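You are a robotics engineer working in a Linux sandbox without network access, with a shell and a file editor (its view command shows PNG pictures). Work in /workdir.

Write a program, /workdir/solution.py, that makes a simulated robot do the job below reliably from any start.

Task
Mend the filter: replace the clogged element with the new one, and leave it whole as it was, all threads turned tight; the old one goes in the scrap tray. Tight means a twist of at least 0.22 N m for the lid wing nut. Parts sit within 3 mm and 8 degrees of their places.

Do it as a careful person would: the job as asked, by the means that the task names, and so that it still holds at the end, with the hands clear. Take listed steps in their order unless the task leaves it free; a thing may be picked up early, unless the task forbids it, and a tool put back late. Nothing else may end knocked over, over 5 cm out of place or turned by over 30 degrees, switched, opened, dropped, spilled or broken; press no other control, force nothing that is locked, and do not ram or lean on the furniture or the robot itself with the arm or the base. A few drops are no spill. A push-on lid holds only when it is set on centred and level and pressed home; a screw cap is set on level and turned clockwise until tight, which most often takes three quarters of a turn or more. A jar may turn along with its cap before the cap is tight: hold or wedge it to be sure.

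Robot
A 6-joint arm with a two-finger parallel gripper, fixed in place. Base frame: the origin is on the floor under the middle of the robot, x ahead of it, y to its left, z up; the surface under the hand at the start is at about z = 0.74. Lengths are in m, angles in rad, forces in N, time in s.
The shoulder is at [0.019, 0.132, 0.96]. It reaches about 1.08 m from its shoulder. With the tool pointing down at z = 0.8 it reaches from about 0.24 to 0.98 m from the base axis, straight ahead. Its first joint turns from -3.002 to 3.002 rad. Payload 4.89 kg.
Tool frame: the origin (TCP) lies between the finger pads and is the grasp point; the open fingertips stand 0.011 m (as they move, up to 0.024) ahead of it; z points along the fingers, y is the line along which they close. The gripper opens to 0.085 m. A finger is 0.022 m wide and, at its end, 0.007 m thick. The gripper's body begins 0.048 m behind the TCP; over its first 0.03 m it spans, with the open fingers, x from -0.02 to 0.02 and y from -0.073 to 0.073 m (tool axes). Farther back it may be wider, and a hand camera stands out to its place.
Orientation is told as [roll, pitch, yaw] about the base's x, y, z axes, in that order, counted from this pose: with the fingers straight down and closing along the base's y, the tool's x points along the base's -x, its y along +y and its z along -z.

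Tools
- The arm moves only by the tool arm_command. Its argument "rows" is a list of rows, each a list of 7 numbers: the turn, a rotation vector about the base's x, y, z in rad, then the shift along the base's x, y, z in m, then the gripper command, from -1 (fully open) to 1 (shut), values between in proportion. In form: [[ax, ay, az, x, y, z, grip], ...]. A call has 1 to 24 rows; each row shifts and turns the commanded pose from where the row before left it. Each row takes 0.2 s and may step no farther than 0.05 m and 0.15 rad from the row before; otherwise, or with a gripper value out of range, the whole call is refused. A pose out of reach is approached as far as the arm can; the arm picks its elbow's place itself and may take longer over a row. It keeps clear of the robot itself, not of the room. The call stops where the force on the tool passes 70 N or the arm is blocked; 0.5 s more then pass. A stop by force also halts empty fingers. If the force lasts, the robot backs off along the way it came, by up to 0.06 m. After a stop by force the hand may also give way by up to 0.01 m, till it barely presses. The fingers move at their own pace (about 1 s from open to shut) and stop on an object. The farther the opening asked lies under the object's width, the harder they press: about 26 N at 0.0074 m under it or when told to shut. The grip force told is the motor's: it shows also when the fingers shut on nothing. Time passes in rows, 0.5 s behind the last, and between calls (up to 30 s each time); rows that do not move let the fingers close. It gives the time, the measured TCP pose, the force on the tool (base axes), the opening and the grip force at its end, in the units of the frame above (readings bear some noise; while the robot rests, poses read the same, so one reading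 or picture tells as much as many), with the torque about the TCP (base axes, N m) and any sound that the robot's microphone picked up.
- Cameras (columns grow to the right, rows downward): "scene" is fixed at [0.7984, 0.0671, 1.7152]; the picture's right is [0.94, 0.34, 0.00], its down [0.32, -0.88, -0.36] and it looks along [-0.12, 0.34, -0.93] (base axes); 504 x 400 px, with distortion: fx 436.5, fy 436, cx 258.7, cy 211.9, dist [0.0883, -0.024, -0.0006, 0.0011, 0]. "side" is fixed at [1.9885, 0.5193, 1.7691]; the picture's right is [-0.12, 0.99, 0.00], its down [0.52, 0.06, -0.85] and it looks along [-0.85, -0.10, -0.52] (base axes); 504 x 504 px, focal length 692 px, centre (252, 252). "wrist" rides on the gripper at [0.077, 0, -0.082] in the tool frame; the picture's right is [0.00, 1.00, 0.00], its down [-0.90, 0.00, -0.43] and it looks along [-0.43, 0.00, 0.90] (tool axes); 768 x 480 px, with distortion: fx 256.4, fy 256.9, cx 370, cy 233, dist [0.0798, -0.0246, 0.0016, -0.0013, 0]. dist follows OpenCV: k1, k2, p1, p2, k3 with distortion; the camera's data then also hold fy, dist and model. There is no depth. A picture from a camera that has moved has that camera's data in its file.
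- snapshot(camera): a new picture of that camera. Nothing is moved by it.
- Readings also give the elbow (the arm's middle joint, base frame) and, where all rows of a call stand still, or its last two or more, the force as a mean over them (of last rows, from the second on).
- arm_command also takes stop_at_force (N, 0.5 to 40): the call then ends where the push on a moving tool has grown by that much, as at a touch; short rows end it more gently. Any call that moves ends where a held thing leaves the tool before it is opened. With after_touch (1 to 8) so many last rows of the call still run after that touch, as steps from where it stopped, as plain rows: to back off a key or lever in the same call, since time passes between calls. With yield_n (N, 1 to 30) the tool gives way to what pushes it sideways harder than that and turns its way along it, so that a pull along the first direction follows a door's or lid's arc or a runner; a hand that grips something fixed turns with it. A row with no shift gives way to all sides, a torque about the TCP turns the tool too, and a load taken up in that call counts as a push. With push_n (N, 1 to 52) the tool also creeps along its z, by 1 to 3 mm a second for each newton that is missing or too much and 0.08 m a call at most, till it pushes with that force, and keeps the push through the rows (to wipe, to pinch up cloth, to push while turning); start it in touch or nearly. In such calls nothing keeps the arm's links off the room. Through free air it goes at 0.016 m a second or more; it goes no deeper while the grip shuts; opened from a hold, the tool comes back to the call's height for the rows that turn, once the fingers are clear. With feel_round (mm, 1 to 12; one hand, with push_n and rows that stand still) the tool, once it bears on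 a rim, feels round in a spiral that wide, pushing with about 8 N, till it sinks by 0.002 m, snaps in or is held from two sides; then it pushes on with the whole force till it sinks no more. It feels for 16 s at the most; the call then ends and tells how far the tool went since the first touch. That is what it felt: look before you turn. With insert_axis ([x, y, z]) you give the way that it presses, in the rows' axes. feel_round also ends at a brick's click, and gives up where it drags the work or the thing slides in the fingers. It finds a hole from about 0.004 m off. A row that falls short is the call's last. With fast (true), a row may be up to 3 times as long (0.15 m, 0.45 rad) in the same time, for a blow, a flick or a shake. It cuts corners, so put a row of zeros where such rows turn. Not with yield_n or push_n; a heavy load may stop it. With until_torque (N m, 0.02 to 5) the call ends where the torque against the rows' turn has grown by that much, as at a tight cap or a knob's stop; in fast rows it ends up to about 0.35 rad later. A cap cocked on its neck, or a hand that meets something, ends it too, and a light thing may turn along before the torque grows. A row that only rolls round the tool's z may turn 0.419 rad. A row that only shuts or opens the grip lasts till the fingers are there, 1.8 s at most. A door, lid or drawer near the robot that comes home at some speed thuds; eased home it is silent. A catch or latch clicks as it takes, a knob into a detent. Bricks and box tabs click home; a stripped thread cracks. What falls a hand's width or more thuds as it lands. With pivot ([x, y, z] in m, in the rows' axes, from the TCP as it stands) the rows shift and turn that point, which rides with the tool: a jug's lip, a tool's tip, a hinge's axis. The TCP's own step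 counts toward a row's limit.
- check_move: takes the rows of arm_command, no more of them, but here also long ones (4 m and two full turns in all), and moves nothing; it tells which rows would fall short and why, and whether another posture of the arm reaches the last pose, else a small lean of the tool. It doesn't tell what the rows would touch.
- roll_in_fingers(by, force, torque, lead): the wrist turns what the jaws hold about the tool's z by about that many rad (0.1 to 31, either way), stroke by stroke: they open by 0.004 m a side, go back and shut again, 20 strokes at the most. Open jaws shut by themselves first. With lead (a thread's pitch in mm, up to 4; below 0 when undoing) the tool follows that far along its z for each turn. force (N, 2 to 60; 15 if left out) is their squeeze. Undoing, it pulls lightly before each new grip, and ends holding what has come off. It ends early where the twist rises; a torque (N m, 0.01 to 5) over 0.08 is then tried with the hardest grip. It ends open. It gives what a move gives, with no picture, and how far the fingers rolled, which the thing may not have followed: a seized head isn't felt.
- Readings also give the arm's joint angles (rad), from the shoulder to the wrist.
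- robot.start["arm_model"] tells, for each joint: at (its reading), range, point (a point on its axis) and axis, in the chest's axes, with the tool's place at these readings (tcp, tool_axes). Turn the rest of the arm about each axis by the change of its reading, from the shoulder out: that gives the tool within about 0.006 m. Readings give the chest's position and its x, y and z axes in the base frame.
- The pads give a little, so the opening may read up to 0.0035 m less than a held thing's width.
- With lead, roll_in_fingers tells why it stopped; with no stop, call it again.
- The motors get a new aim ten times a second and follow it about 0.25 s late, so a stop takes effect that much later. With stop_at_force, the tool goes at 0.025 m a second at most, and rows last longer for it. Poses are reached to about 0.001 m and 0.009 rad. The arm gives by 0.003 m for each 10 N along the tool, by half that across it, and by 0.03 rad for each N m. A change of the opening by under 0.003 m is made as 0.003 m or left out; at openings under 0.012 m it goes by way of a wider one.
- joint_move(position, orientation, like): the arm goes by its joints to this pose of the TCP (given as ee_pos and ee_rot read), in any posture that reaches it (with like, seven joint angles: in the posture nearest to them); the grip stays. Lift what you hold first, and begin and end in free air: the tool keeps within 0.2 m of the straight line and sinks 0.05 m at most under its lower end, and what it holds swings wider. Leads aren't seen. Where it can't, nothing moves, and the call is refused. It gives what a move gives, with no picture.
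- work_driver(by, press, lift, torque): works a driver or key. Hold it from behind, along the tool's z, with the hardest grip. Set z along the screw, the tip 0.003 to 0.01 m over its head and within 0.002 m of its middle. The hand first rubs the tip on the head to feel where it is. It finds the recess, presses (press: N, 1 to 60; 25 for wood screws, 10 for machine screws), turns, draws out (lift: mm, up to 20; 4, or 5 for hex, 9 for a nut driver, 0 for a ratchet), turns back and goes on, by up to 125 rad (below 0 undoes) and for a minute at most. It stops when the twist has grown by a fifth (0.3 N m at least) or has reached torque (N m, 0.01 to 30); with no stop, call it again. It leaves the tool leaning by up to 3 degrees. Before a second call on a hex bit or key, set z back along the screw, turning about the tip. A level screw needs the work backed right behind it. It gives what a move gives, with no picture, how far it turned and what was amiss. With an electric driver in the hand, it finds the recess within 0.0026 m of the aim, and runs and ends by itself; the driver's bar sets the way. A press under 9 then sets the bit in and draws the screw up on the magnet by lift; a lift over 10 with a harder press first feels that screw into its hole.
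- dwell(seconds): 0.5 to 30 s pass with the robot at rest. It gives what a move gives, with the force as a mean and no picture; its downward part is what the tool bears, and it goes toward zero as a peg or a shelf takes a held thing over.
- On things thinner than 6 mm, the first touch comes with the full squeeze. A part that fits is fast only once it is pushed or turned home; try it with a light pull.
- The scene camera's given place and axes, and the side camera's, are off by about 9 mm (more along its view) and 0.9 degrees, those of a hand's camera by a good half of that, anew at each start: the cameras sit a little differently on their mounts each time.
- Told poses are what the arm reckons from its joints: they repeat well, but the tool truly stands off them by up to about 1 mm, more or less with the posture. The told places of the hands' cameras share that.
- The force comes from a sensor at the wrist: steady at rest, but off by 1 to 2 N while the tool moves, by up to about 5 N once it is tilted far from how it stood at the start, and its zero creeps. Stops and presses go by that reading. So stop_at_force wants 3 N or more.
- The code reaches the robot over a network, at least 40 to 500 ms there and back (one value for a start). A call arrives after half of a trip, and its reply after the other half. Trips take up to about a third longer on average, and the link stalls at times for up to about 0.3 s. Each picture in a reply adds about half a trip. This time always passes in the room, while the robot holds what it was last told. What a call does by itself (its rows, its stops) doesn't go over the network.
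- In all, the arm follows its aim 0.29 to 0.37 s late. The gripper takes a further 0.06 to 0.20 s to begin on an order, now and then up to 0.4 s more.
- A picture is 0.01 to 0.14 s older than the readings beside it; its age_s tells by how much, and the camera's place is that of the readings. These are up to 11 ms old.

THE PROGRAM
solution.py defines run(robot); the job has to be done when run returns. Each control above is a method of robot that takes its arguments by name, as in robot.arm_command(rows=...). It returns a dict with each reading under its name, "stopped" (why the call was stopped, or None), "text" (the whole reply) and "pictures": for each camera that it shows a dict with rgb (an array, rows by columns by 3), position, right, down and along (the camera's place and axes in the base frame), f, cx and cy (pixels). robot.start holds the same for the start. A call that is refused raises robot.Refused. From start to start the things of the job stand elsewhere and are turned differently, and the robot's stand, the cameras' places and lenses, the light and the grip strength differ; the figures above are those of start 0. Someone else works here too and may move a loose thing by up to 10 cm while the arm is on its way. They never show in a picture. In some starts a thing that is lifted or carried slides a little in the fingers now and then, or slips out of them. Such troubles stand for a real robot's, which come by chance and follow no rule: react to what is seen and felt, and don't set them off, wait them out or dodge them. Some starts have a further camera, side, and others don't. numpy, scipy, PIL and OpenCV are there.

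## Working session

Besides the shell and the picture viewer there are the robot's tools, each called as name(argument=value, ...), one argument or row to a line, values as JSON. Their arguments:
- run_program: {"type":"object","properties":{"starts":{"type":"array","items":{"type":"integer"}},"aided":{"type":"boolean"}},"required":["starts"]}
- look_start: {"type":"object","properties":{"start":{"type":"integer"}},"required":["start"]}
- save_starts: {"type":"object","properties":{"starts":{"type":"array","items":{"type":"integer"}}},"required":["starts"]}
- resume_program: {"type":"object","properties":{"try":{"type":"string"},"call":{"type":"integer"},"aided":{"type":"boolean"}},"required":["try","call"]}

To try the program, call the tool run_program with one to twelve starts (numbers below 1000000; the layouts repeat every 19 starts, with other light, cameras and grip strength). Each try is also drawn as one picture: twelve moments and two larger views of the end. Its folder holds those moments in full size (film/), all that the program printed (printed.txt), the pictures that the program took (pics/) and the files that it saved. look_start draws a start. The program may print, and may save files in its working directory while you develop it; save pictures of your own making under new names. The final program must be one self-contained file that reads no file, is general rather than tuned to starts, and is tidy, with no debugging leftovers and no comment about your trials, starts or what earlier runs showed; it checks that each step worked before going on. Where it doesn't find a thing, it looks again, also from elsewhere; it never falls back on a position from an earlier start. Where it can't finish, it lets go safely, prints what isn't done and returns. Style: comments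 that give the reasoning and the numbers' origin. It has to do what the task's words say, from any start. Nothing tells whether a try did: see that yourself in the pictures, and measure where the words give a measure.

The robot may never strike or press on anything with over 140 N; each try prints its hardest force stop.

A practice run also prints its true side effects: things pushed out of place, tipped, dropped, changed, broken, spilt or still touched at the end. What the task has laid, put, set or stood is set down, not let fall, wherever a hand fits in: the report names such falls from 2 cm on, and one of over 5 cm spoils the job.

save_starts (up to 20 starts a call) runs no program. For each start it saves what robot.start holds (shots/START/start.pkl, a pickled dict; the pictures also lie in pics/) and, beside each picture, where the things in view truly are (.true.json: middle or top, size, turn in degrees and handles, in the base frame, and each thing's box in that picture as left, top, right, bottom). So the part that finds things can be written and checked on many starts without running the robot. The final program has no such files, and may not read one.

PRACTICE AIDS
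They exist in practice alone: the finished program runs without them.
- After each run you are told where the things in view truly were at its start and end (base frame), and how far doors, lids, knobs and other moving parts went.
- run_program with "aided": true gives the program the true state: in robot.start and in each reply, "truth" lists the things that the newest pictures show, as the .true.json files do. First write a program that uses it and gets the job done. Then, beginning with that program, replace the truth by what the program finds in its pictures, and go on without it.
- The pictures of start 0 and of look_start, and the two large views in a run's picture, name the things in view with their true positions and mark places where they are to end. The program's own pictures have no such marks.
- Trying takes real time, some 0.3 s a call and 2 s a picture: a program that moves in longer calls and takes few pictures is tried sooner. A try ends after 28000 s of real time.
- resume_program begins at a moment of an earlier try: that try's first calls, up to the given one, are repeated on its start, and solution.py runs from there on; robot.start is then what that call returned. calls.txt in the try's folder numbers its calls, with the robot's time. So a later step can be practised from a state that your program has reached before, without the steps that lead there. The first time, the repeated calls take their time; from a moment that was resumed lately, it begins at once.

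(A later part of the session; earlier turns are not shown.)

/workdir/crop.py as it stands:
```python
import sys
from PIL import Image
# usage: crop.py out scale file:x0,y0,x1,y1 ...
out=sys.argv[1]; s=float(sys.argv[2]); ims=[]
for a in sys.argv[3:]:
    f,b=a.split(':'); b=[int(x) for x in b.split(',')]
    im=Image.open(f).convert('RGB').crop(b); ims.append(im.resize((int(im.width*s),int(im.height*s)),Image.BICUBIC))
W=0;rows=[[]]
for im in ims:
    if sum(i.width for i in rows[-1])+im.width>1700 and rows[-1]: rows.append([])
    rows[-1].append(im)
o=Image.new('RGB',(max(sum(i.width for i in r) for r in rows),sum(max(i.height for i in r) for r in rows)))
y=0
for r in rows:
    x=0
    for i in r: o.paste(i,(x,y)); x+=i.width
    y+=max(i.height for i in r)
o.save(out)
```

```bash
cd /workdir; cat $(ls -d runs/* | tail -1)/printed.txt | head -50
```

```text
  1 go         t=2.1 p=[0.5471, 0.3918, 0.9502] r=[-0.003, 0.004, 0.782] F=[0.2, 0.4, -0.9] M=[-0.05, 0.02, 0.0] w=0.0304 gf=0.1 q6=-0.319  
[0.0002, 0, 0] (0, 0, 0) [0.2 0.  0.5] [-0.003, 0.0, 0.78] [0.463, 0.372, 0.0, 1.63, 2.002, 1.574, -0.318] [-0.06, 0.01, 0.0]
[0.0002, 0, 0] (0, 0, 0) [0.2 0.  0.5] [-0.003, 0.0, 0.782] [0.463, 0.372, 0.0, 1.63, 2.002, 1.574, -0.318] [-0.04, 0.04, 0.0]
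[0.0002, 0, 0] (0, 0, 0) [0.2 0.  0.5] [-0.003, 0.0, 0.782] [0.463, 0.372, 0.0, 1.63, 2.002, 1.574, -0.318] [-0.06, 0.05, 0.0]
[0.0002, 0, 0] (0, 0, 0) [0.2 0.  0.5] [-0.003, 0.0, 0.782] [0.463, 0.372, 0.0, 1.63, 2.002, 1.574, -0.318] [-0.02, 0.05, 0.0]
[0.0002, 0, 0] (0, 0, 0) [ 1.5 -0.7  0.6] [-0.003, 0.0, 0.78] [0.461, 0.374, 0.0, 1.627, 2.002, 1.574, -0.321] [-0.03, -0.03, 0.01]
[0.0002, 0, 0] (0, 0, 0) [ 1.5 -0.6  0.7] [-0.003, 0.0, 0.78] [0.461, 0.374, 0.0, 1.627, 2.002, 1.574, -0.319] [-0.01, 0.02, 0.0]
[0.0002, 0, 0] (0, 0, 0) [ 1.5 -0.7  0.7] [-0.003, 0.0, 0.78] [0.461, 0.374, 0.0, 1.627, 2.002, 1.574, -0.319] [-0.07, 0.01, 0.01]
[0.0002, 0, 0] (0, 0, 0) [ 1.5 -0.7  0.7] [-0.003, 0.0, 0.78] [0.461, 0.374, 0.0, 1.627, 2.002, 1.574, -0.319] [-0.02, -0.01, 0.0]
[0.0002, 0, 0] (0, 0, 0) [ 1.5 -0.6  0.7] [-0.003, 0.0, 0.78] [0.461, 0.374, 0.0, 1.627, 2.002, 1.574, -0.319] [-0.04, 0.01, 0.01]
[0.0002, 0, 0] (0, 0, 0) [ 2.3 -0.5  0.6] [-0.003, 0.0, 0.78] [0.461, 0.375, 0.0, 1.625, 2.0, 1.574, -0.321] [-0.01, -0.04, 0.01]
[0.0002, 0, 0] (0, 0, 0) [ 2.2 -0.5  0.7] [-0.003, 0.0, 0.78] [0.461, 0.375, 0.0, 1.625, 2.0, 1.574, -0.321] [0.0, -0.01, 0.0]
[0.0002, 0, 0] (0, 0, 0) [ 2.3 -0.5  0.7] [-0.003, 0.0, 0.78] [0.461, 0.375, 0.0, 1.625, 2.0, 1.574, -0.321] [0.02, -0.01, 0.01]
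[-0.0002, 0, 0] (0, 0, 0) [ 2.2 -0.5  0.7] [-0.003, 0.0, 0.78] [0.461, 0.375, 0.0, 1.625, 2.0, 1.574, -0.321] [-0.05, -0.04, 0.0]
[-0.0002, 0, 0] (0, 0, 0) [ 2.2 -0.5  0.7] [-0.003, 0.0, 0.78] [0.461, 0.375, 0.0, 1.625, 2.0, 1.574, -0.321] [-0.04, -0.02, 0.0]
[-0.0002, 0, 0] (0, 0, 0) [ 2.2 -0.5  0.7] [-0.003, 0.0, 0.78] [0.461, 0.375, 0.0, 1.625, 2.0, 1.574, -0.321] [0.05, -0.01, 0.0]
[-0.0002, 0, 0] (0, 0, 0) [ 1.5 -0.8  0.8] [-0.003, 0.0, 0.78] [0.461, 0.374, 0.0, 1.628, 2.002, 1.574, -0.319] [-0.02, -0.07, 0.0]
[-0.0002, 0, 0] (0, 0, 0) [ 1.5 -0.8  0.7] [-0.003, 0.0, 0.78] [0.461, 0.374, 0.0, 1.628, 2.002, 1.574, -0.321] [0.01, -0.08, 0.0]
[-0.0002, 0, 0] (0, 0, 0) [ 1.5 -0.8  0.8] [-0.003, 0.0, 0.78] [0.461, 0.374, 0.0, 1.628, 2.002, 1.574, -0.319] [0.0, -0.06, 0.0]
[-0.0002, 0, 0] (0, 0, 0) [ 1.5 -0.8  0.8] [-0.003, 0.0, 0.78] [0.461, 0.374, 0.0, 1.628, 2.002, 1.574, -0.321] [0.04, -0.1, 0.0]
[-0.0002, 0, 0] (0, 0, 0) [ 1.5 -0.8  0.8] [-0.003, 0.0, 0.78] [0.461, 0.374, 0.0, 1.628, 2.002, 1.574, -0.319] [0.01, -0.01, 0.0]
[-0.0002, 0, 0] (0, 0, 0) [ 0.2 -0.2  0.6] [-0.003, 0.0, 0.78] [0.463, 0.372, 0.0, 1.63, 2.002, 1.574, -0.318] [0.0, 0.01, -0.01]
[-0.0002, 0, 0] (0, 0, 0) [ 0.2 -0.3  0.5] [-0.003, 0.0, 0.78] [0.463, 0.372, 0.0, 1.63, 2.002, 1.574, -0.318] [0.02, -0.03, -0.01]
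[-0.0002, 0, 0] (0, 0, 0) [ 0.2 -0.3  0.6] [-0.003, 0.0, 0.78] [0.463, 0.372, 0.0, 1.63, 2.002, 1.574, -0.318] [0.02, -0.01, -0.01]
[-0.0002, 0, 0] (0, 0, 0) [ 0.2 -0.3  0.6] [-0.003, 0.0, 0.78] [0.463, 0.372, 0.0, 1.63, 2.002, 1.574, -0.318] [-0.01, -0.04, -0.01]
[0, 0.0002, 0] (0, 0, 0) [ 0.2 -0.3  0.6] [-0.003, 0.0, 0.78] [0.463, 0.372, 0.0, 1.63, 2.002, 1.574, -0.318] [-0.02, -0.04, -0.01]
[0, 0.0002, 0] (0, 0, 0) [ 0.2 -0.3  0.6] [-0.003, 0.0, 0.78] [0.463, 0.372, 0.0, 1.63, 2.002, 1.574, -0.318] [0.0, -0.06, -0.01]
[0, 0.0002, 0] (0, 0, 0) [ 0.2 -0.3  0.6] [-0.003, 0.0, 0.78] [0.463, 0.372, 0.0, 1.63, 2.002, 1.574, -0.318] [-0.04, 0.0, -0.01]
[0, 0.0002, 0] (0, 0, 0) [ 0.2 -0.3  0.6] [-0.003, 0.0, 0.78] [0.463, 0.372, 0.0, 1.63, 2.002, 1.574, -0.318] [0.0, -0.02, -0.01]
[0, 0.0002, 0] (0, 0, 0) [-0.2  0.9  0.4] [-0.003, 0.0, 0.78] [0.464, 0.372, 0.0, 1.628, 2.002, 1.574, -0.316] [0.03, -0.04, -0.01]
[0, 0.0002, 0] (0, 0, 0) [-0.1  0.8  0.5] [-0.003, 0.0, 0.78] [0.464, 0.372, 0.0, 1.628, 2.002, 1.574, -0.318] [0.05, -0.04, 0.0]
[0, 0.0002, 0] (0, 0, 0) [-0.1  0.8  0.4] [-0.003, 0.0, 0.78] [0.464, 0.372, 0.0, 1.628, 2.002, 1.574, -0.318] [0.04, -0.01, 0.0]
[0, 0.0002, 0] (0, 0, 0) [-0.1  0.8  0.4] [-0.003, 0.0, 0.78] [0.464, 0.372, 0.0, 1.628, 2.002, 1.574, -0.318] [0.02, 0.0, 0.0]
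[0, -0.0002, 0] (0, 0, 0) [-0.1  0.8  0.4] [-0.003, 0.0, 0.78] [0.464, 0.372, 0.0, 1.628, 2.002, 1.574, -0.318] [0.03, -0.06, -0.01]
[0, -0.0002, 0] (0, 0, 0) [-0.1  0.8  0.4] [-0.003, 0.0, 0.78] [0.464, 0.372, 0.0, 1.628, 2.002, 1.574, -0.318] [0.06, 0.0, -0.01]
[0, -0.0002, 0] (0, 0, 0) [-0.1  0.8  0.4] [-0.003, 0.0, 0.78] [0.464, 0.372, 0.0, 1.628, 2.002, 1.574, -0.318] [0.06, -0.01, -0.01]
[0, -0.0002, 0] (0, 0, 0) [-0.1  0.8  0.5] [-0.003, 0.0, 0.78] [0.464, 0.372, 0.0, 1.628, 2.002, 1.574, -0.318] [0.06, 0.0, 0.0]
[0, -0.0002, 0] (0, 0, 0) [ 0.2 -0.2  0.6] [-0.003, 0.0, 0.78] [0.463, 0.372, 0.0, 1.63, 2.002, 1.574, -0.319] [-0.03, -0.03, 0.01]
[0, -0.0002, 0] (0, 0, 0) [ 0.1 -0.2  0.5] [-0.003, 0.0, 0.78] [0.463, 0.372, 0.0, 1.63, 2.002, 1.574, -0.318] [-0.05, -0.03, 0.0]
[0, -0.0002, 0] (0, 0, 0) [ 0.1 -0.2  0.5] [-0.003, 0.0, 0.78] [0.463, 0.372, 0.0, 1.63, 2.002, 1.574, -0.318] [-0.04, -0.03, 0.0]
[0, -0.0002, 0] (0, 0, 0) [ 0.1 -0.2  0.6] [-0.003, 0.0, 0.78] [0.463, 0.372, 0.0, 1.63, 2.002, 1.574, -0.318] [-0.03, -0.03, 0.0]
[0, 0, 0.0002] (0, 0, 0) [ 0.1 -0.2  0.5] [-0.003, 0.0, 0.78] [0.463, 0.372, 0.0, 1.63, 2.002, 1.574, -0.318] [-0.04, -0.07, 0.0]
[0, 0, 0.0002] (0, 0, 0) [ 0.1 -0.2  0.6] [-0.003, 0.0, 0.78] [0.463, 0.372, 0.0, 1.63, 2.002, 1.574, -0.318] [-0.02, -0.04, 0.01]
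[0, 0, 0.0002] (0, 0, 0) [ 0.1 -0.2  0.5] [-0.003, 0.0, 0.78] [0.463, 0.372, 0.0, 1.63, 2.002, 1.574, -0.318] [0.0, -0.05, 0.0]
[0, 0, 0.0002] (0, 0, 0) [ 0.2 -0.2  1.6] [-0.003, 0.0, 0.78] [0.463, 0.37, 0.0, 1.628, 2.0, 1.574, -0.318] [0.0, -0.08, 0.0]
[0, 0, 0.0002] (0, 0, 0) [ 0.3 -0.2  1.5] [-0.003, 0.0, 0.78] [0.463, 0.37, 0.0, 1.628, 2.0, 1.574, -0.318] [0.06, -0.05, -0.01]
[0, 0, 0.0002] (0, 0, 0) [ 0.2 -0.2  1.5] [-0.003, 0.0, 0.78] [0.463, 0.37, 0.0, 1.628, 2.0, 1.574, -0.319] [0.05, -0.06, 0.0]
[0, 0, 0.0002] (0, 0, 0) [ 0.2 -0.2  1.5] [-0.003, 0.0, 0.78] [0.463, 0.37, 0.0, 1.628, 2.0, 1.574, -0.319] [0.01, -0.06, 0.0]
[0, 0, 0.0002] (0, 0, 0) [ 0.2 -0.2  1.5] [-0.003, 0.0, 0.78] [0.463, 0.37, 0.0, 1.628, 2.0, 1.574, -0.318] [0.05, -0.08, 0.0]
[0, 0, -0.0002] (0, 0, 0) [ 0.2 -0.2  1.5] [-0.003, 0.0, 0.78] [0.463, 0.37, 0.0, 1.628, 2.0, 1.574, -0.319] [0.02, -0.11, 0.0]
```

```bash
cd /workdir; P=runs/003_start0/pics; ls $P; python3 crop.py c.png 3 $P/*14_wrist.png:240,180,500,420 $P/*17_wrist.png:240,180,500,420 2>/dev/null || python3 crop.py c.png 2.2 $(for f in $(ls $P/*_wrist.png | tail -4); do echo $f:240,180,500,420; done)
```

```text
000_scene.json
000_scene.png
000_side.json
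000_side.png
000_wrist.json
000_wrist.png
017_wrist.json
017_wrist.png
021_wrist.json
021_wrist.png
032_wrist.json
032_wrist.png
038_wrist.json
038_wrist.png
```

View /workdir/c.png

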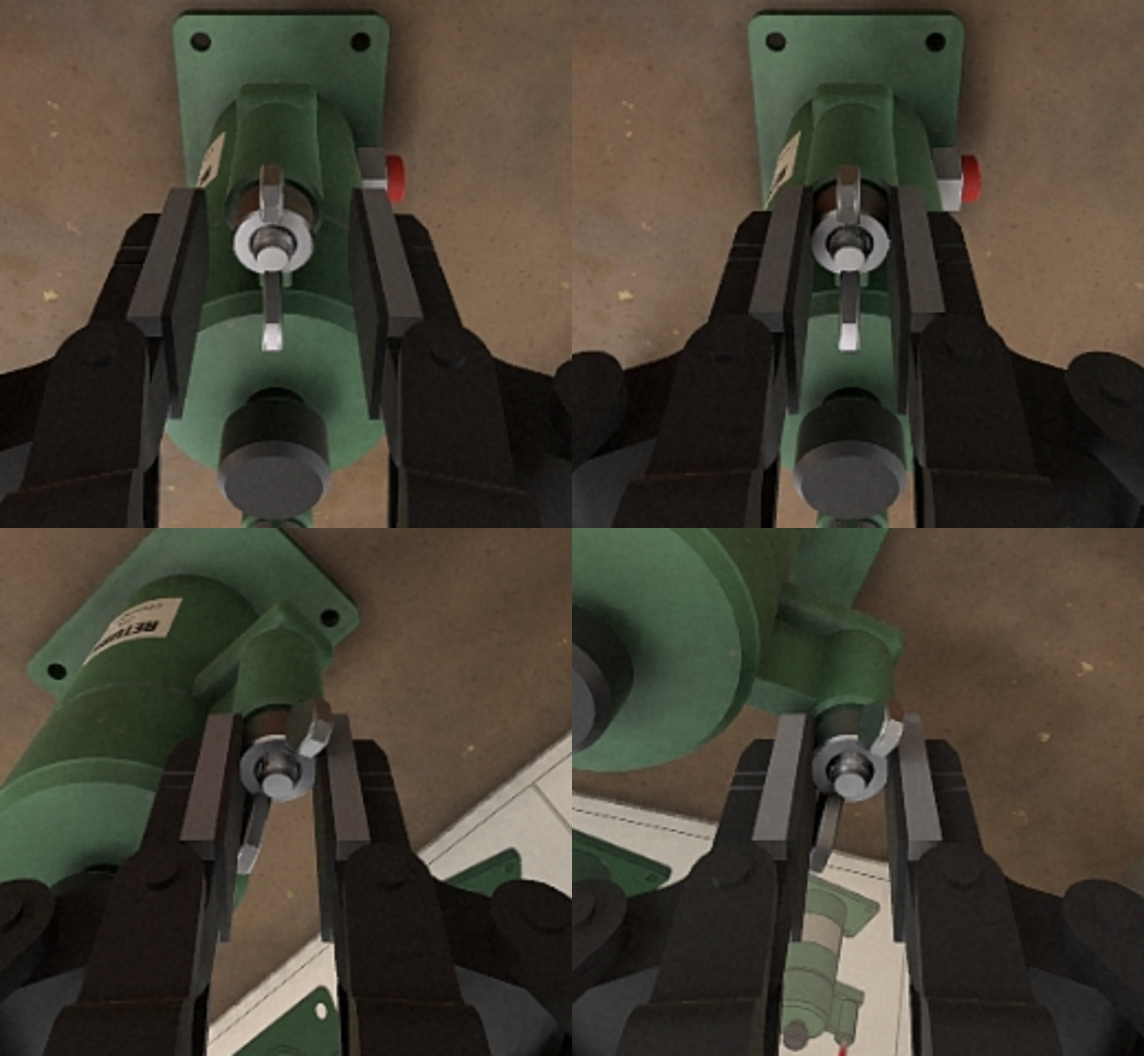

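```bash
cd /workdir; cat > lib.py <<'E'
import numpy as np, pickle, time
from scipy.spatial.transform import Rotation as Rot
np.set_printoptions(precision=4,suppress=True,linewidth=200)
R0=np.diag([-1.,1,-1])
def rot_of(r): return Rot.from_euler('xyz',r['ee_rot']).as_matrix()@R0
def Rz(a): return Rot.from_rotvec([0,0,a]).as_matrix()
def G(w): return float(np.clip(1-2*w/0.085,-1,1))
class A:
    def __init__(s,robot,g=-1):
        s.r=robot; s.last=robot.start; s.g=g; s.n=0; s.sync(); s.quiet=False
    def sync(s): s.cp=s.p; s.cR=s.R
    @property
    def p(s): return np.array(s.last['ee_pos'])
    @property
    def R(s): return rot_of(s.last)
    def log(s,tag=''):
        l=s.last
        extra=[x for x in l['text'].split('\n') if x.split(':')[0] not in ('time','ee_pos','ee_rot','contact_force','moment','width','grasp_force','joint angles','elbow','chest position','chest axes',"joints allow a turn about the tool's z of")]
        if not s.quiet or l['stopped']: print(f"{s.n:3d} {tag:7s} t={l['time']:.0f} p={l['ee_pos']} r={l['ee_rot']} F={l['contact_force']} M={l['moment']} w={l['width']} gf={l['grasp_force']} {l['stopped'] or ''} {extra or ''}")
    def call(s,name,tag='',**k):
        s.last=getattr(s.r,name)(**k); s.n+=1; s.log(tag or name); return s.last
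    def rows(s,rows,tag='',**k):
        rows=[[float(x) for x in r] for r in rows]
        for i in range(0,len(rows),24):
            s.call('arm_command',tag,rows=rows[i:i+24],**k)
            for r in rows[i:i+24]:
                s.cp=s.cp+r[3:6]; s.cR=Rot.from_rotvec(r[:3]).as_matrix()@s.cR
            if s.last['stopped'] or 'push_n' in k or 'yield_n' in k: s.sync(); break
        s.g=rows[-1][6]
        return s.last
    def rel(s,d,w=(0,0,0),step=0.04,astep=0.14,tag='rel',hold=0,**k):
        d=np.array(d,float); w=np.array(w,float)
        n=int(max(1,np.ceil(np.linalg.norm(d)/step),np.ceil(np.linalg.norm(w)/astep)))
        return s.rows([[*(w/n),*(d/n),s.g]]*n+[[0]*6+[s.g]]*hold,tag,**k)
    def go(s,p,R=None,tag='go',**k):
        R=s.cR if R is None else R
        return s.rel(np.array(p)-s.cp,Rot.from_matrix(R@s.cR.T).as_rotvec(),tag=tag,**k)
    def roll(s,a,tag='roll',astep=0.41,**k):
        return s.rel([0,0,0],-s.cR[:,2]*a,astep=astep,tag=tag,**k)
    def grip(s,w):
        return s.rows([[0]*6+[G(w)]],'grip')
    def snap(s,c='wrist'):
        r=s.r.snapshot(camera=c); s.n+=1
        s.T=r.get('truth',[])
        print(s.n,'snap',[(t['name'],t.get('centre'),t['yaw'],t.get('tilt'),t.get('foot_top_z')) for t in r.get('truth',[]) if t['name'] not in ('scrap','scrap tray','return filter leaflet','filter housing','new element')])
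        return r
E
cat > exp.py <<'E'
def run(robot):
    a=A(robot); a.cR=R0.copy()
    c=np.array([0.588,0.433,0]); yaw=np.radians(45); H=Rz(yaw)
    n=c+H@[-0.058,0,0]
    R=Rz(yaw-np.pi)@R0
    a.g=G(0.03)
    a.go(n+[0,0,0.95],Rz(yaw)@R0)
    z=0.902
    a.roll(-np.pi*0.99)
    a.go(n+[0,0,0.95],R)
    for i in range(30):
        a.quiet=True
        a.go(n+[0,0,z],R)
        a.grip(0)
        a.roll(np.pi+(0.44 if i==0 else 0),hold=3)
        a.quiet=False;a.log('turned')
        f0=a.last['contact_force'][2]
        a.rel([0,0,0.003],hold=3,tag='pull')
        f=a.last['contact_force'][2]
        if i%2==0 or f>-2: a.snap()
        if f>-2:
            break
        a.quiet=True
        a.rel([0,0,-0.003])
        a.grip(0.03)
        a.rel([0,0,0.025])
        a.roll(-np.pi-(0.44 if i==0 else 0))
        z+=0.0005
    a.rel([0,0,0.02]); a.snap()
E
cat lib.py exp.py > solution.py
```

```text
(no output)
```

run_program(
  starts=[0],
  aided=true,
)

```text
start 0: the program ran to its end; ended at 139 s after 78 calls; force stops 0; side effects: rf nut0 is still touched; picture: runs/005_start0/film.png
truly, at the start (base frame, m): new element middle [0.791, 0.475, 0.796], turned 159.0 degrees; filter lid middle [0.588, 0.433, 0.869], turned 45.0 degrees; lid wing nut middle [0.547, 0.392, 0.886], turned 45.0 degrees; lid wing nut middle [0.629, 0.474, 0.886], turned 45.0 degrees; scrap top [0.574, 0.221, 0.744], turned 45.0 degrees; scrap tray middle [0.574, 0.221, 0.757], turned 45.0 degrees; filter housing middle [0.586, 0.435, 0.815], turned 45.0 degrees
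truly, at the end (base frame, m): new element middle [0.791, 0.475, 0.796], turned 159.0 degrees; filter lid middle [0.588, 0.433, 0.869], turned 45.0 degrees; lid wing nut middle [0.547, 0.392, 0.915], turned -134.0 degrees; lid wing nut middle [0.629, 0.474, 0.886], turned 45.0 degrees; scrap top [0.574, 0.221, 0.744], turned 45.0 degrees; filter housing middle [0.586, 0.435, 0.815], turned 45.0 degrees; scrap tray middle [0.574, 0.221, 0.757], turned 45.0 degrees; return filter leaflet middle [0.41, 0.643, 0.873], turned 52.0 degrees
 0.07, -0.02] w=0.0166 gf=26.1  ['mean force: [0.01, 0.37, 2.0]']
 41 pull    t=75 p=[0.5473, 0.3916, 0.9051] r=[0.002, 0.002, 0.789] F=[0.4, 0.5, -6.3] M=[-0.07, 0.03, 0.04] w=0.0166 gf=26.3  ['mean force: [0.9, 0.63, -5.43]']
42 snap [('filter lid', [0.588, 0.433, 0.869], 45.0, 0, [0.84, 0.898]), ('lid wing nut', [0.547, 0.392, 0.89], -133.0, 0, [0.879, 0.9]), ('lid wing nut', [0.629, 0.474, 0.886], 45.0, 0, [0.876, 0.897])]
 49 turned  t=89 p=[0.5478, 0.3918, 0.9058] r=[0.002, -0.007, 0.786] F=[2.5, 1.1, 1.7] M=[0.02, -0.01, -0.02] w=0.0166 gf=25.7  ['mean force: [2.33, 1.41, 2.19]']
 50 pull    t=91 p=[0.5477, 0.3918, 0.9058] r=[0.002, -0.005, 0.785] F=[4.0, 1.9, -4.5] M=[0.09, -0.11, 0.0] w=0.0166 gf=25.7  ['mean force: [4.2, 2.06, -4.16]']
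 57 turned  t=104 p=[0.5476, 0.392, 0.9055] r=[0.003, -0.007, 0.791] F=[2.3, 0.8, 0.3] M=[0.09, -0.06, -0.03] w=0.0166 gf=26.1  ['mean force: [2.54, 1.13, -0.13]']
 58 pull    t=106 p=[0.5475, 0.392, 0.9055] r=[0.003, -0.007, 0.791] F=[4.1, 1.5, -6.8] M=[0.1, -0.1, -0.03] w=0.0166 gf=25.7  ['mean force: [4.26, 1.32, -6.6]']
59 snap [('filter lid', [0.588, 0.433, 0.869], 45.0, 0, [0.84, 0.898]), ('lid wing nut', [0.547, 0.392, 0.891], -134.0, 0, [0.88, 0.901]), ('lid wing nut', [0.629, 0.474, 0.886], 45.0, 0, [0.876, 0.897])]
 66 turned  t=119 p=[0.5473, 0.3915, 0.9068] r=[-0.002, -0.005, 0.791] F=[-0.6, -0.2, 2.6] M=[-0.02, -0.02, -0.03] w=0.0166 gf=26.4  ['mean force: [-0.51, -0.22, 2.47]']
 67 pull    t=121 p=[0.547, 0.3918, 0.9067] r=[-0.002, -0.003, 0.789] F=[-0.1, 0.6, -6.1] M=[-0.04, -0.02, 0.03] w=0.0166 gf=25.5  ['mean force: [0.38, 0.57, -5.18]']
 74 turned  t=134 p=[0.5471, 0.3915, 0.9064] r=[0.002, -0.002, 0.787] F=[-0.5, 0.5, 0.7] M=[-0.07, -0.06, -0.01] w=0.0166 gf=25.8  ['mean force: [-0.47, 0.15, 0.45]']
 75 pull    t=136 p=[0.5468, 0.3914, 0.9093] r=[0.002, -0.002, 0.785] F=[0.0, 0.3, -0.2] M=[-0.04, 0.02, 0.0] w=0.0166 gf=26.4  ['mean force: [0.16, 0.39, -0.09]']
76 snap [('filter lid', [0.588, 0.433, 0.869], 45.0, 0, [0.84, 0.898]), ('lid wing nut', [0.547, 0.392, 0.894], -134.0, 0, [0.884, 0.905]), ('lid wing nut', [0.629, 0.474, 0.886], 45.0, 0, [0.876, 0.897])]
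 77 rel     t=138 p=[0.5471, 0.3916, 0.9296] r=[0.002, -0.002, 0.785] F=[-0.7, 0.1, -0.7] M=[-0.01, -0.08, -0.02] w=0.0166 gf=26.1  
78 snap [('filter lid', [0.588, 0.433, 0.869], 45.0, 0, [0.84, 0.898]), ('lid wing nut', [0.547, 0.392, 0.915], -134.0, 0, [0.904, 0.925]), ('lid wing nut', [0.629, 0.474, 0.886], 45.0, 0, [0.876, 0.897])]
```

```bash
cd /workdir; cat $(ls -d runs/* | tail -1)/printed.txt | cut -c1-260
```

```text
  1 go      t=2 p=[0.5467, 0.3916, 0.9501] r=[-0.003, 0.0, 0.789] F=[0.3, 0.4, -0.4] M=[-0.05, 0.04, 0.0] w=0.0304 gf=0.1  
  2 roll    t=5 p=[0.547, 0.3914, 0.9502] r=[0.0, -0.002, -2.323] F=[0.1, 0.1, -0.1] M=[0.0, 0.02, 0.01] w=0.0304 gf=0.1  
  3 go      t=6 p=[0.547, 0.3914, 0.9503] r=[0.0, -0.002, -2.355] F=[-0.1, 0.1, -0.2] M=[-0.01, -0.01, 0.0] w=0.0304 gf=0.1  
  6 turned  t=13 p=[0.5473, 0.3918, 0.9033] r=[0.002, -0.002, 1.23] F=[-1.3, -0.3, 3.1] M=[0.06, -0.15, -0.01] w=0.0157 gf=25.8  ['mean force: [-0.76, -0.22, 2.85]']
  7 pull    t=14 p=[0.5473, 0.3919, 0.9033] r=[0.002, -0.002, 1.227] F=[-0.6, 0.3, -5.3] M=[0.03, -0.1, 0.05] w=0.0157 gf=26.1  ['mean force: [-0.33, 0.35, -4.68]']
8 snap [('filter lid', [0.588, 0.433, 0.869], 45.0, 0, [0.84, 0.898]), ('lid wing nut', [0.547, 0.392, 0.887], -133.0, 0, [0.877, 0.898]), ('lid wing nut', [0.629, 0.474, 0.886], 45.0, 0, [0.876, 0.897])]
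 15 turned  t=28 p=[0.5471, 0.3916, 0.9038] r=[-0.002, -0.006, 0.789] F=[-1.1, -0.5, 2.8] M=[0.03, -0.06, -0.01] w=0.0166 gf=25.7  ['mean force: [-0.81, -0.54, 2.53]']
 16 pull    t=30 p=[0.5471, 0.3917, 0.9038] r=[-0.004, -0.004, 0.787] F=[0.1, -0.4, -6.0] M=[0.04, -0.02, 0.04] w=0.0166 gf=25.6  ['mean force: [0.14, -0.02, -5.07]']
 23 turned  t=43 p=[0.5474, 0.3919, 0.9039] r=[-0.002, -0.002, 0.785] F=[0.0, 0.8, 0.2] M=[-0.06, 0.04, 0.04] w=0.0166 gf=25.8  ['mean force: [-0.04, 0.5, 0.28]']
 24 pull    t=45 p=[0.5474, 0.3919, 0.9039] r=[-0.003, -0.002, 0.784] F=[0.0, 0.2, -6.1] M=[-0.04, -0.02, 0.04] w=0.0166 gf=25.8  ['mean force: [0.44, 0.37, -5.32]']
25 snap [('filter lid', [0.588, 0.433, 0.869], 45.0, 0, [0.84, 0.898]), ('lid wing nut', [0.547, 0.392, 0.888], -133.0, 0, [0.878, 0.899]), ('lid wing nut', [0.629, 0.474, 0.886], 45.0, 0, [0.876, 0.897])]
 32 turned  t=58 p=[0.5474, 0.3917, 0.9049] r=[-0.002, -0.002, 0.79] F=[-1.1, -0.2, 3.2] M=[-0.02, -0.06, -0.04] w=0.0166 gf=26.3  ['mean force: [-0.47, -0.58, 3.03]']
 33 pull    t=60 p=[0.5475, 0.3917, 0.905] r=[-0.002, -0.001, 0.787] F=[0.1, -0.3, -5.3] M=[0.03, -0.01, 0.04] w=0.0166 gf=25.5  ['mean force: [0.24, -0.09, -4.6]']
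 40 turned  t=73 p=[0.5473, 0.3915, 0.9051] r=[0.002, 0.0, 0.791] F=[0.2, 0.4, 2.1] M=[-0.07, 0.07, -0.02] w=0.0166 gf=26.1  ['mean force: [0.01, 0.37, 2.0]']
 41 pull    t=75 p=[0.5473, 0.3916, 0.9051] r=[0.002, 0.002, 0.789] F=[0.4, 0.5, -6.3] M=[-0.07, 0.03, 0.04] w=0.0166 gf=26.3  ['mean force: [0.9, 0.63, -5.43]']
42 snap [('filter lid', [0.588, 0.433, 0.869], 45.0, 0, [0.84, 0.898]), ('lid wing nut', [0.547, 0.392, 0.89], -133.0, 0, [0.879, 0.9]), ('lid wing nut', [0.629, 0.474, 0.886], 45.0, 0, [0.876, 0.897])]
 49 turned  t=89 p=[0.5478, 0.3918, 0.9058] r=[0.002, -0.007, 0.786] F=[2.5, 1.1, 1.7] M=[0.02, -0.01, -0.02] w=0.0166 gf=25.7  ['mean force: [2.33, 1.41, 2.19]']
 50 pull    t=91 p=[0.5477, 0.3918, 0.9058] r=[0.002, -0.005, 0.785] F=[4.0, 1.9, -4.5] M=[0.09, -0.11, 0.0] w=0.0166 gf=25.7  ['mean force: [4.2, 2.06, -4.16]']
 57 turned  t=104 p=[0.5476, 0.392, 0.9055] r=[0.003, -0.007, 0.791] F=[2.3, 0.8, 0.3] M=[0.09, -0.06, -0.03] w=0.0166 gf=26.1  ['mean force: [2.54, 1.13, -0.13]']
 58 pull    t=106 p=[0.5475, 0.392, 0.9055] r=[0.003, -0.007, 0.791] F=[4.1, 1.5, -6.8] M=[0.1, -0.1, -0.03] w=0.0166 gf=25.7  ['mean force: [4.26, 1.32, -6.6]']
59 snap [('filter lid', [0.588, 0.433, 0.869], 45.0, 0, [0.84, 0.898]), ('lid wing nut', [0.547, 0.392, 0.891], -134.0, 0, [0.88, 0.901]), ('lid wing nut', [0.629, 0.474, 0.886], 45.0, 0, [0.876, 0.897])]
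 66 turned  t=119 p=[0.5473, 0.3915, 0.9068] r=[-0.002, -0.005, 0.791] F=[-0.6, -0.2, 2.6] M=[-0.02, -0.02, -0.03] w=0.0166 gf=26.4  ['mean force: [-0.51, -0.22, 2.47]']
 67 pull    t=121 p=[0.547, 0.3918, 0.9067] r=[-0.002, -0.003, 0.789] F=[-0.1, 0.6, -6.1] M=[-0.04, -0.02, 0.03] w=0.0166 gf=25.5  ['mean force: [0.38, 0.57, -5.18]']
 74 turned  t=134 p=[0.5471, 0.3915, 0.9064] r=[0.002, -0.002, 0.787] F=[-0.5, 0.5, 0.7] M=[-0.07, -0.06, -0.01] w=0.0166 gf=25.8  ['mean force: [-0.47, 0.15, 0.45]']
 75 pull    t=136 p=[0.5468, 0.3914, 0.9093] r=[0.002, -0.002, 0.785] F=[0.0, 0.3, -0.2] M=[-0.04, 0.02, 0.0] w=0.0166 gf=26.4  ['mean force: [0.16, 0.39, -0.09]']
76 snap [('filter lid', [0.588, 0.433, 0.869], 45.0, 0, [0.84, 0.898]), ('lid wing nut', [0.547, 0.392, 0.894], -134.0, 0, [0.884, 0.905]), ('lid wing nut', [0.629, 0.474, 0.886], 45.0, 0, [0.876, 0.897])]
 77 rel     t=138 p=[0.5471, 0.3916, 0.9296] r=[0.002, -0.002, 0.785] F=[-0.7, 0.1, -0.7] M=[-0.01, -0.08, -0.02] w=0.0166 gf=26.1  
78 snap [('filter lid', [0.588, 0.433, 0.869], 45.0, 0, [0.84, 0.898]), ('lid wing nut', [0.547, 0.392, 0.915], -134.0, 0, [0.904, 0.925]), ('lid wing nut', [0.629, 0.474, 0.886], 45.0, 0, [0.876, 0.897])]
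```

```bash
cd /workdir; cat > exp.py <<'E'
def unscrew(a,n,yaw):
    z=0.902; R=Rz(yaw-np.pi)@R0
    a.g=G(0.03)
    a.go(n+[0,0,0.95],Rz(yaw)@R0)
    a.roll(-np.pi)
    for i in range(14):
        a.quiet=True
        a.go(n+[0,0,z],R)
        a.grip(0)
        a.roll(np.pi+(0.44 if i==0 else 0))
        if i>=7:
            a.rel([0,0,0.003],hold=3,tag='pull')
            a.quiet=False; a.log('pull%d'%i); a.quiet=True
            if a.last['contact_force'][2]>-2: break
            a.rel([0,0,-0.003])
        a.grip(0.03)
        a.rel([0,0,0.025])
        a.roll(-np.pi-(0.44 if i==0 else 0))
        z+=0.0005
    a.quiet=False
    a.rel([0,0,0.03]); a.snap()
def run(robot):
    c=np.array([0.588,0.433,0]); yaw=np.radians(45); H=Rz(yaw)
    a=A(robot,1); a.cR=Rz(yaw)@R0
    P=lambda x,y,z:c+H@[x,y,z]
    a.go(P(-0.03,-0.14,0.93)); a.snap()
    a.go(P(-0.03,-0.14,0.775)); a.rel([0,0,-0.02],stop_at_force=3); a.snap()
    a.grip(0.03); a.snap(); a.rel([0,0,0.05]); a.snap(); a.go(P(-0.03,-0.14,0.95))
    unscrew(a,P(0.058,0,0),yaw)
    a.go(P(0.04,-0.17,0.94))
    a.go(P(0.04,-0.17,0.775)); a.rel([0,0,-0.02],stop_at_force=3)
    a.grip(0.03); a.snap(); a.go(P(0.04,-0.17,0.95))
    a.g=G(0.05)
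    a.go(P(0,0,0.95)); a.snap()
    a.go(P(0,0,0.95),Rz(yaw+np.pi/2)@R0); a.snap()
    a.go(P(0,0,0.95),Rz(yaw+np.pi/2)@Rot.from_rotvec([0,-0.7,0]).as_matrix()@R0); a.snap()
    a.go(P(0,0,0.95),Rz(yaw+np.pi/2)@R0)
    a.go(P(0,0,0.92)); a.snap()
E
cat lib.py exp.py > solution.py
```

```text
(no output)
```

resume_program(
  try="005_start0",
  call=78,
  aided=true,
)

```text
start 0: the program ran to its end; ended at 282 s after 83 calls; force stops 0; side effects: none; picture: runs/006_start0/film.png
truly, at the start (base frame, m): new element middle [0.791, 0.475, 0.796], turned 159.0 degrees; filter lid middle [0.588, 0.433, 0.869], turned 45.0 degrees; lid wing nut middle [0.547, 0.392, 0.886], turned 45.0 degrees; lid wing nut middle [0.629, 0.474, 0.886], turned 45.0 degrees; scrap top [0.574, 0.221, 0.744], turned 45.0 degrees; scrap tray middle [0.574, 0.221, 0.757], turned 45.0 degrees; filter housing middle [0.586, 0.435, 0.815], turned 45.0 degrees
truly, at the end (base frame, m): new element middle [0.791, 0.475, 0.796], turned 159.0 degrees; filter lid middle [0.588, 0.433, 0.869], turned 45.0 degrees; lid wing nut middle [0.666, 0.313, 0.75], turned -134.0 degrees; lid wing nut middle [0.737, 0.341, 0.75], turned -133.0 degrees; scrap top [0.574, 0.221, 0.744], turned 45.0 degrees; filter housing middle [0.586, 0.435, 0.815], turned 45.0 degrees; scrap tray middle [0.574, 0.221, 0.757], turned 45.0 degrees; return filter leaflet middle [0.41, 0.643, 0.873], turned 52.0 degrees
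 t=262 p=[0.7364, 0.3409, 0.7743] r=[-0.003, 0.002, 0.785] F=[-0.5, -0.3, -0.1] M=[0.06, -0.08, 0.01] w=0.0166 gf=25.9  
 71 rel     t=264 p=[0.7366, 0.3412, 0.7651] r=[-0.003, 0.002, 0.785] F=[-0.1, -0.1, 1.1] M=[0.02, -0.04, 0.0] w=0.0166 gf=25.8 stopped in row 1: the force on the tool changed by as much as was asked; the commanded pose now lies on the row's line, as far along as the tool got ["stopped in row 1: the force on the tool changed by as much as was asked; the commanded pose now lies on the row's line, as far along as the tool got"]
 72 grip    t=265 p=[0.7366, 0.3412, 0.7651] r=[-0.003, 0.002, 0.785] F=[-0.1, 0.1, 0.5] M=[-0.01, -0.01, 0.0] w=0.0301 gf=0.1  ['mean force: [-0.1, -0.17, 0.61]']
73 snap [('filter lid', [0.588, 0.433, 0.869], 45.0, 0, [0.84, 0.898]), ('lid wing nut', [0.666, 0.313, 0.75], -134.0, 0, [0.74, 0.761]), ('lid wing nut', [0.737, 0.341, 0.75], -133.0, 0, [0.74, 0.761])]
 74 go      t=268 p=[0.7359, 0.341, 0.9496] r=[-0.003, 0.002, 0.785] F=[-0.6, -0.5, 0.7] M=[0.08, -0.07, 0.01] w=0.0301 gf=0.1  
 75 go      t=270 p=[0.5877, 0.433, 0.9503] r=[-0.005, 0.0, 0.784] F=[-1.2, -0.1, 0.5] M=[0.04, -0.16, 0.0] w=0.0499 gf=0.2  
76 snap [('filter lid', [0.588, 0.433, 0.869], 45.0, 0, [0.84, 0.898]), ('lid wing nut', [0.666, 0.313, 0.75], -134.0, 0, [0.74, 0.761]), ('lid wing nut', [0.737, 0.341, 0.75], -133.0, 0, [0.74, 0.761])]
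 77 go      t=274 p=[0.5881, 0.4325, 0.9499] r=[0.0, 0.002, 2.361] F=[-0.6, -0.2, 0.4] M=[0.03, -0.08, 0.0] w=0.0499 gf=0.2  
78 snap [('filter lid', [0.588, 0.433, 0.869], 45.0, 0, [0.84, 0.898]), ('lid wing nut', [0.666, 0.313, 0.75], -134.0, 0, [0.74, 0.761]), ('lid wing nut', [0.737, 0.341, 0.75], -133.0, 0, [0.74, 0.761])]
 79 go      t=277 p=[0.5881, 0.4325, 0.9503] r=[-0.002, -0.698, 2.36] F=[-2.0, 3.7, 0.5] M=[-0.39, -0.28, 0.15] w=0.0499 gf=0.0  
80 snap [('filter lid', [0.588, 0.433, 0.869], 45.0, 0, [0.84, 0.898]), ('lid wing nut', [0.666, 0.313, 0.75], -134.0, 0, [0.74, 0.761]), ('lid wing nut', [0.737, 0.341, 0.75], -133.0, 0, [0.74, 0.761])]
 81 go      t=279 p=[0.5878, 0.4329, 0.9499] r=[0.0, -0.005, 2.362] F=[0.2, -0.2, 0.2] M=[0.03, 0.04, -0.01] w=0.0499 gf=0.0  
 82 go      t=281 p=[0.5879, 0.4326, 0.9202] r=[0.0, -0.003, 2.362] F=[-0.5, -0.1, 0.8] M=[0.03, -0.06, 0.0] w=0.0499 gf=0.0  
83 snap [('filter lid', [0.588, 0.433, 0.869], 45.0, 0, [0.84, 0.898]), ('lid wing nut', [0.666, 0.313, 0.75], -134.0, 0, [0.74, 0.761]), ('lid wing nut', [0.737, 0.341, 0.75], -133.0, 0, [0.74, 0.761])]
```

```bash
cd /workdir; D=$(ls -d runs/* | tail -1); cut -c1-200 $D/printed.txt | grep -v snap| head -30; ls $D/pics | grep png;  python3 crop.py c.png 1.9 $(for f in $(ls $D/pics/*_wrist.png | tail -10); do echo $f:230,150,510,400; done)
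```

```text
  1 go      t=140 p=[0.6659, 0.3127, 0.9304] r=[0.002, -0.002, 0.785] F=[-0.3, 0.3, 0.0] M=[-0.04, -0.03, 0.0] w=0.0166 gf=25.7  
  3 go      t=143 p=[0.6659, 0.3129, 0.7753] r=[0.002, -0.004, 0.785] F=[-0.3, -0.2, -0.4] M=[0.02, -0.03, -0.01] w=0.0166 gf=25.8  
  4 rel     t=145 p=[0.6659, 0.3126, 0.7652] r=[0.002, -0.002, 0.785] F=[-0.5, 0.2, 0.1] M=[-0.05, -0.05, -0.01] w=0.0166 gf=25.9 stopped in row 1: the force on the tool changed by as much as was aske
  6 grip    t=147 p=[0.666, 0.3127, 0.7652] r=[0.002, -0.002, 0.785] F=[-0.3, 0.3, 0.3] M=[-0.04, -0.05, 0.0] w=0.0301 gf=0.0  ['mean force: [-0.53, 0.34, 0.29]']
  8 rel     t=149 p=[0.6656, 0.3125, 0.8148] r=[0.002, -0.002, 0.785] F=[-0.9, -0.1, 0.0] M=[0.02, -0.13, -0.02] w=0.0301 gf=0.0  
 10 go      t=151 p=[0.6658, 0.3126, 0.9503] r=[0.002, -0.002, 0.785] F=[-0.7, 0.4, -0.3] M=[-0.04, -0.09, -0.01] w=0.0301 gf=0.2  
 11 go      t=154 p=[0.6286, 0.474, 0.9498] r=[-0.002, 0.0, 0.785] F=[-0.3, 0.0, 0.5] M=[0.0, -0.05, -0.01] w=0.0301 gf=0.0  
 12 roll    t=156 p=[0.6287, 0.4737, 0.9498] r=[-0.003, -0.003, -2.358] F=[0.2, -0.3, 0.5] M=[0.05, 0.02, -0.01] w=0.0301 gf=0.1  
 58 pull7   t=242 p=[0.629, 0.474, 0.9058] r=[-0.002, 0.002, 0.789] F=[-0.8, -0.1, -5.3] M=[0.01, -0.14, 0.01] w=0.0166 gf=25.8  ['mean force: [-0.46, -0.21, -4.62]']
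 66 pull8   t=256 p=[0.6289, 0.4738, 0.9092] r=[-0.003, 0.002, 0.786] F=[-0.5, -0.1, 0.1] M=[0.02, -0.06, -0.02] w=0.0166 gf=25.7  ['mean force: [-0.48, -0.12, 0.21]']
 67 rel     t=257 p=[0.6292, 0.474, 0.9393] r=[-0.003, 0.002, 0.786] F=[-0.1, -0.1, 0.1] M=[0.01, -0.02, -0.01] w=0.0166 gf=26.1  
 69 go      t=260 p=[0.7367, 0.3403, 0.9395] r=[-0.002, 0.002, 0.784] F=[-0.9, 0.2, 0.4] M=[-0.05, -0.12, 0.0] w=0.0166 gf=25.9  
 70 go      t=262 p=[0.7364, 0.3409, 0.7743] r=[-0.003, 0.002, 0.785] F=[-0.5, -0.3, -0.1] M=[0.06, -0.08, 0.01] w=0.0166 gf=25.9  
 71 rel     t=264 p=[0.7366, 0.3412, 0.7651] r=[-0.003, 0.002, 0.785] F=[-0.1, -0.1, 1.1] M=[0.02, -0.04, 0.0] w=0.0166 gf=25.8 stopped in row 1: the force on the tool changed by as much as was asked;
 72 grip    t=265 p=[0.7366, 0.3412, 0.7651] r=[-0.003, 0.002, 0.785] F=[-0.1, 0.1, 0.5] M=[-0.01, -0.01, 0.0] w=0.0301 gf=0.1  ['mean force: [-0.1, -0.17, 0.61]']
 74 go      t=268 p=[0.7359, 0.341, 0.9496] r=[-0.003, 0.002, 0.785] F=[-0.6, -0.5, 0.7] M=[0.08, -0.07, 0.01] w=0.0301 gf=0.1  
 75 go      t=270 p=[0.5877, 0.433, 0.9503] r=[-0.005, 0.0, 0.784] F=[-1.2, -0.1, 0.5] M=[0.04, -0.16, 0.0] w=0.0499 gf=0.2  
 77 go      t=274 p=[0.5881, 0.4325, 0.9499] r=[0.0, 0.002, 2.361] F=[-0.6, -0.2, 0.4] M=[0.03, -0.08, 0.0] w=0.0499 gf=0.2  
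 79 go      t=277 p=[0.5881, 0.4325, 0.9503] r=[-0.002, -0.698, 2.36] F=[-2.0, 3.7, 0.5] M=[-0.39, -0.28, 0.15] w=0.0499 gf=0.0  
 81 go      t=279 p=[0.5878, 0.4329, 0.9499] r=[0.0, -0.005, 2.362] F=[0.2, -0.2, 0.2] M=[0.03, 0.04, -0.01] w=0.0499 gf=0.0  
 82 go      t=281 p=[0.5879, 0.4326, 0.9202] r=[0.0, -0.003, 2.362] F=[-0.5, -0.1, 0.8] M=[0.03, -0.06, 0.0] w=0.0499 gf=0.0  
100_wrist.png
102_wrist.png
106_wrist.png
108_wrist.png
110_wrist.png
179_wrist.png
184_wrist.png
188_wrist.png
190_wrist.png
192_wrist.png
195_wrist.png
```

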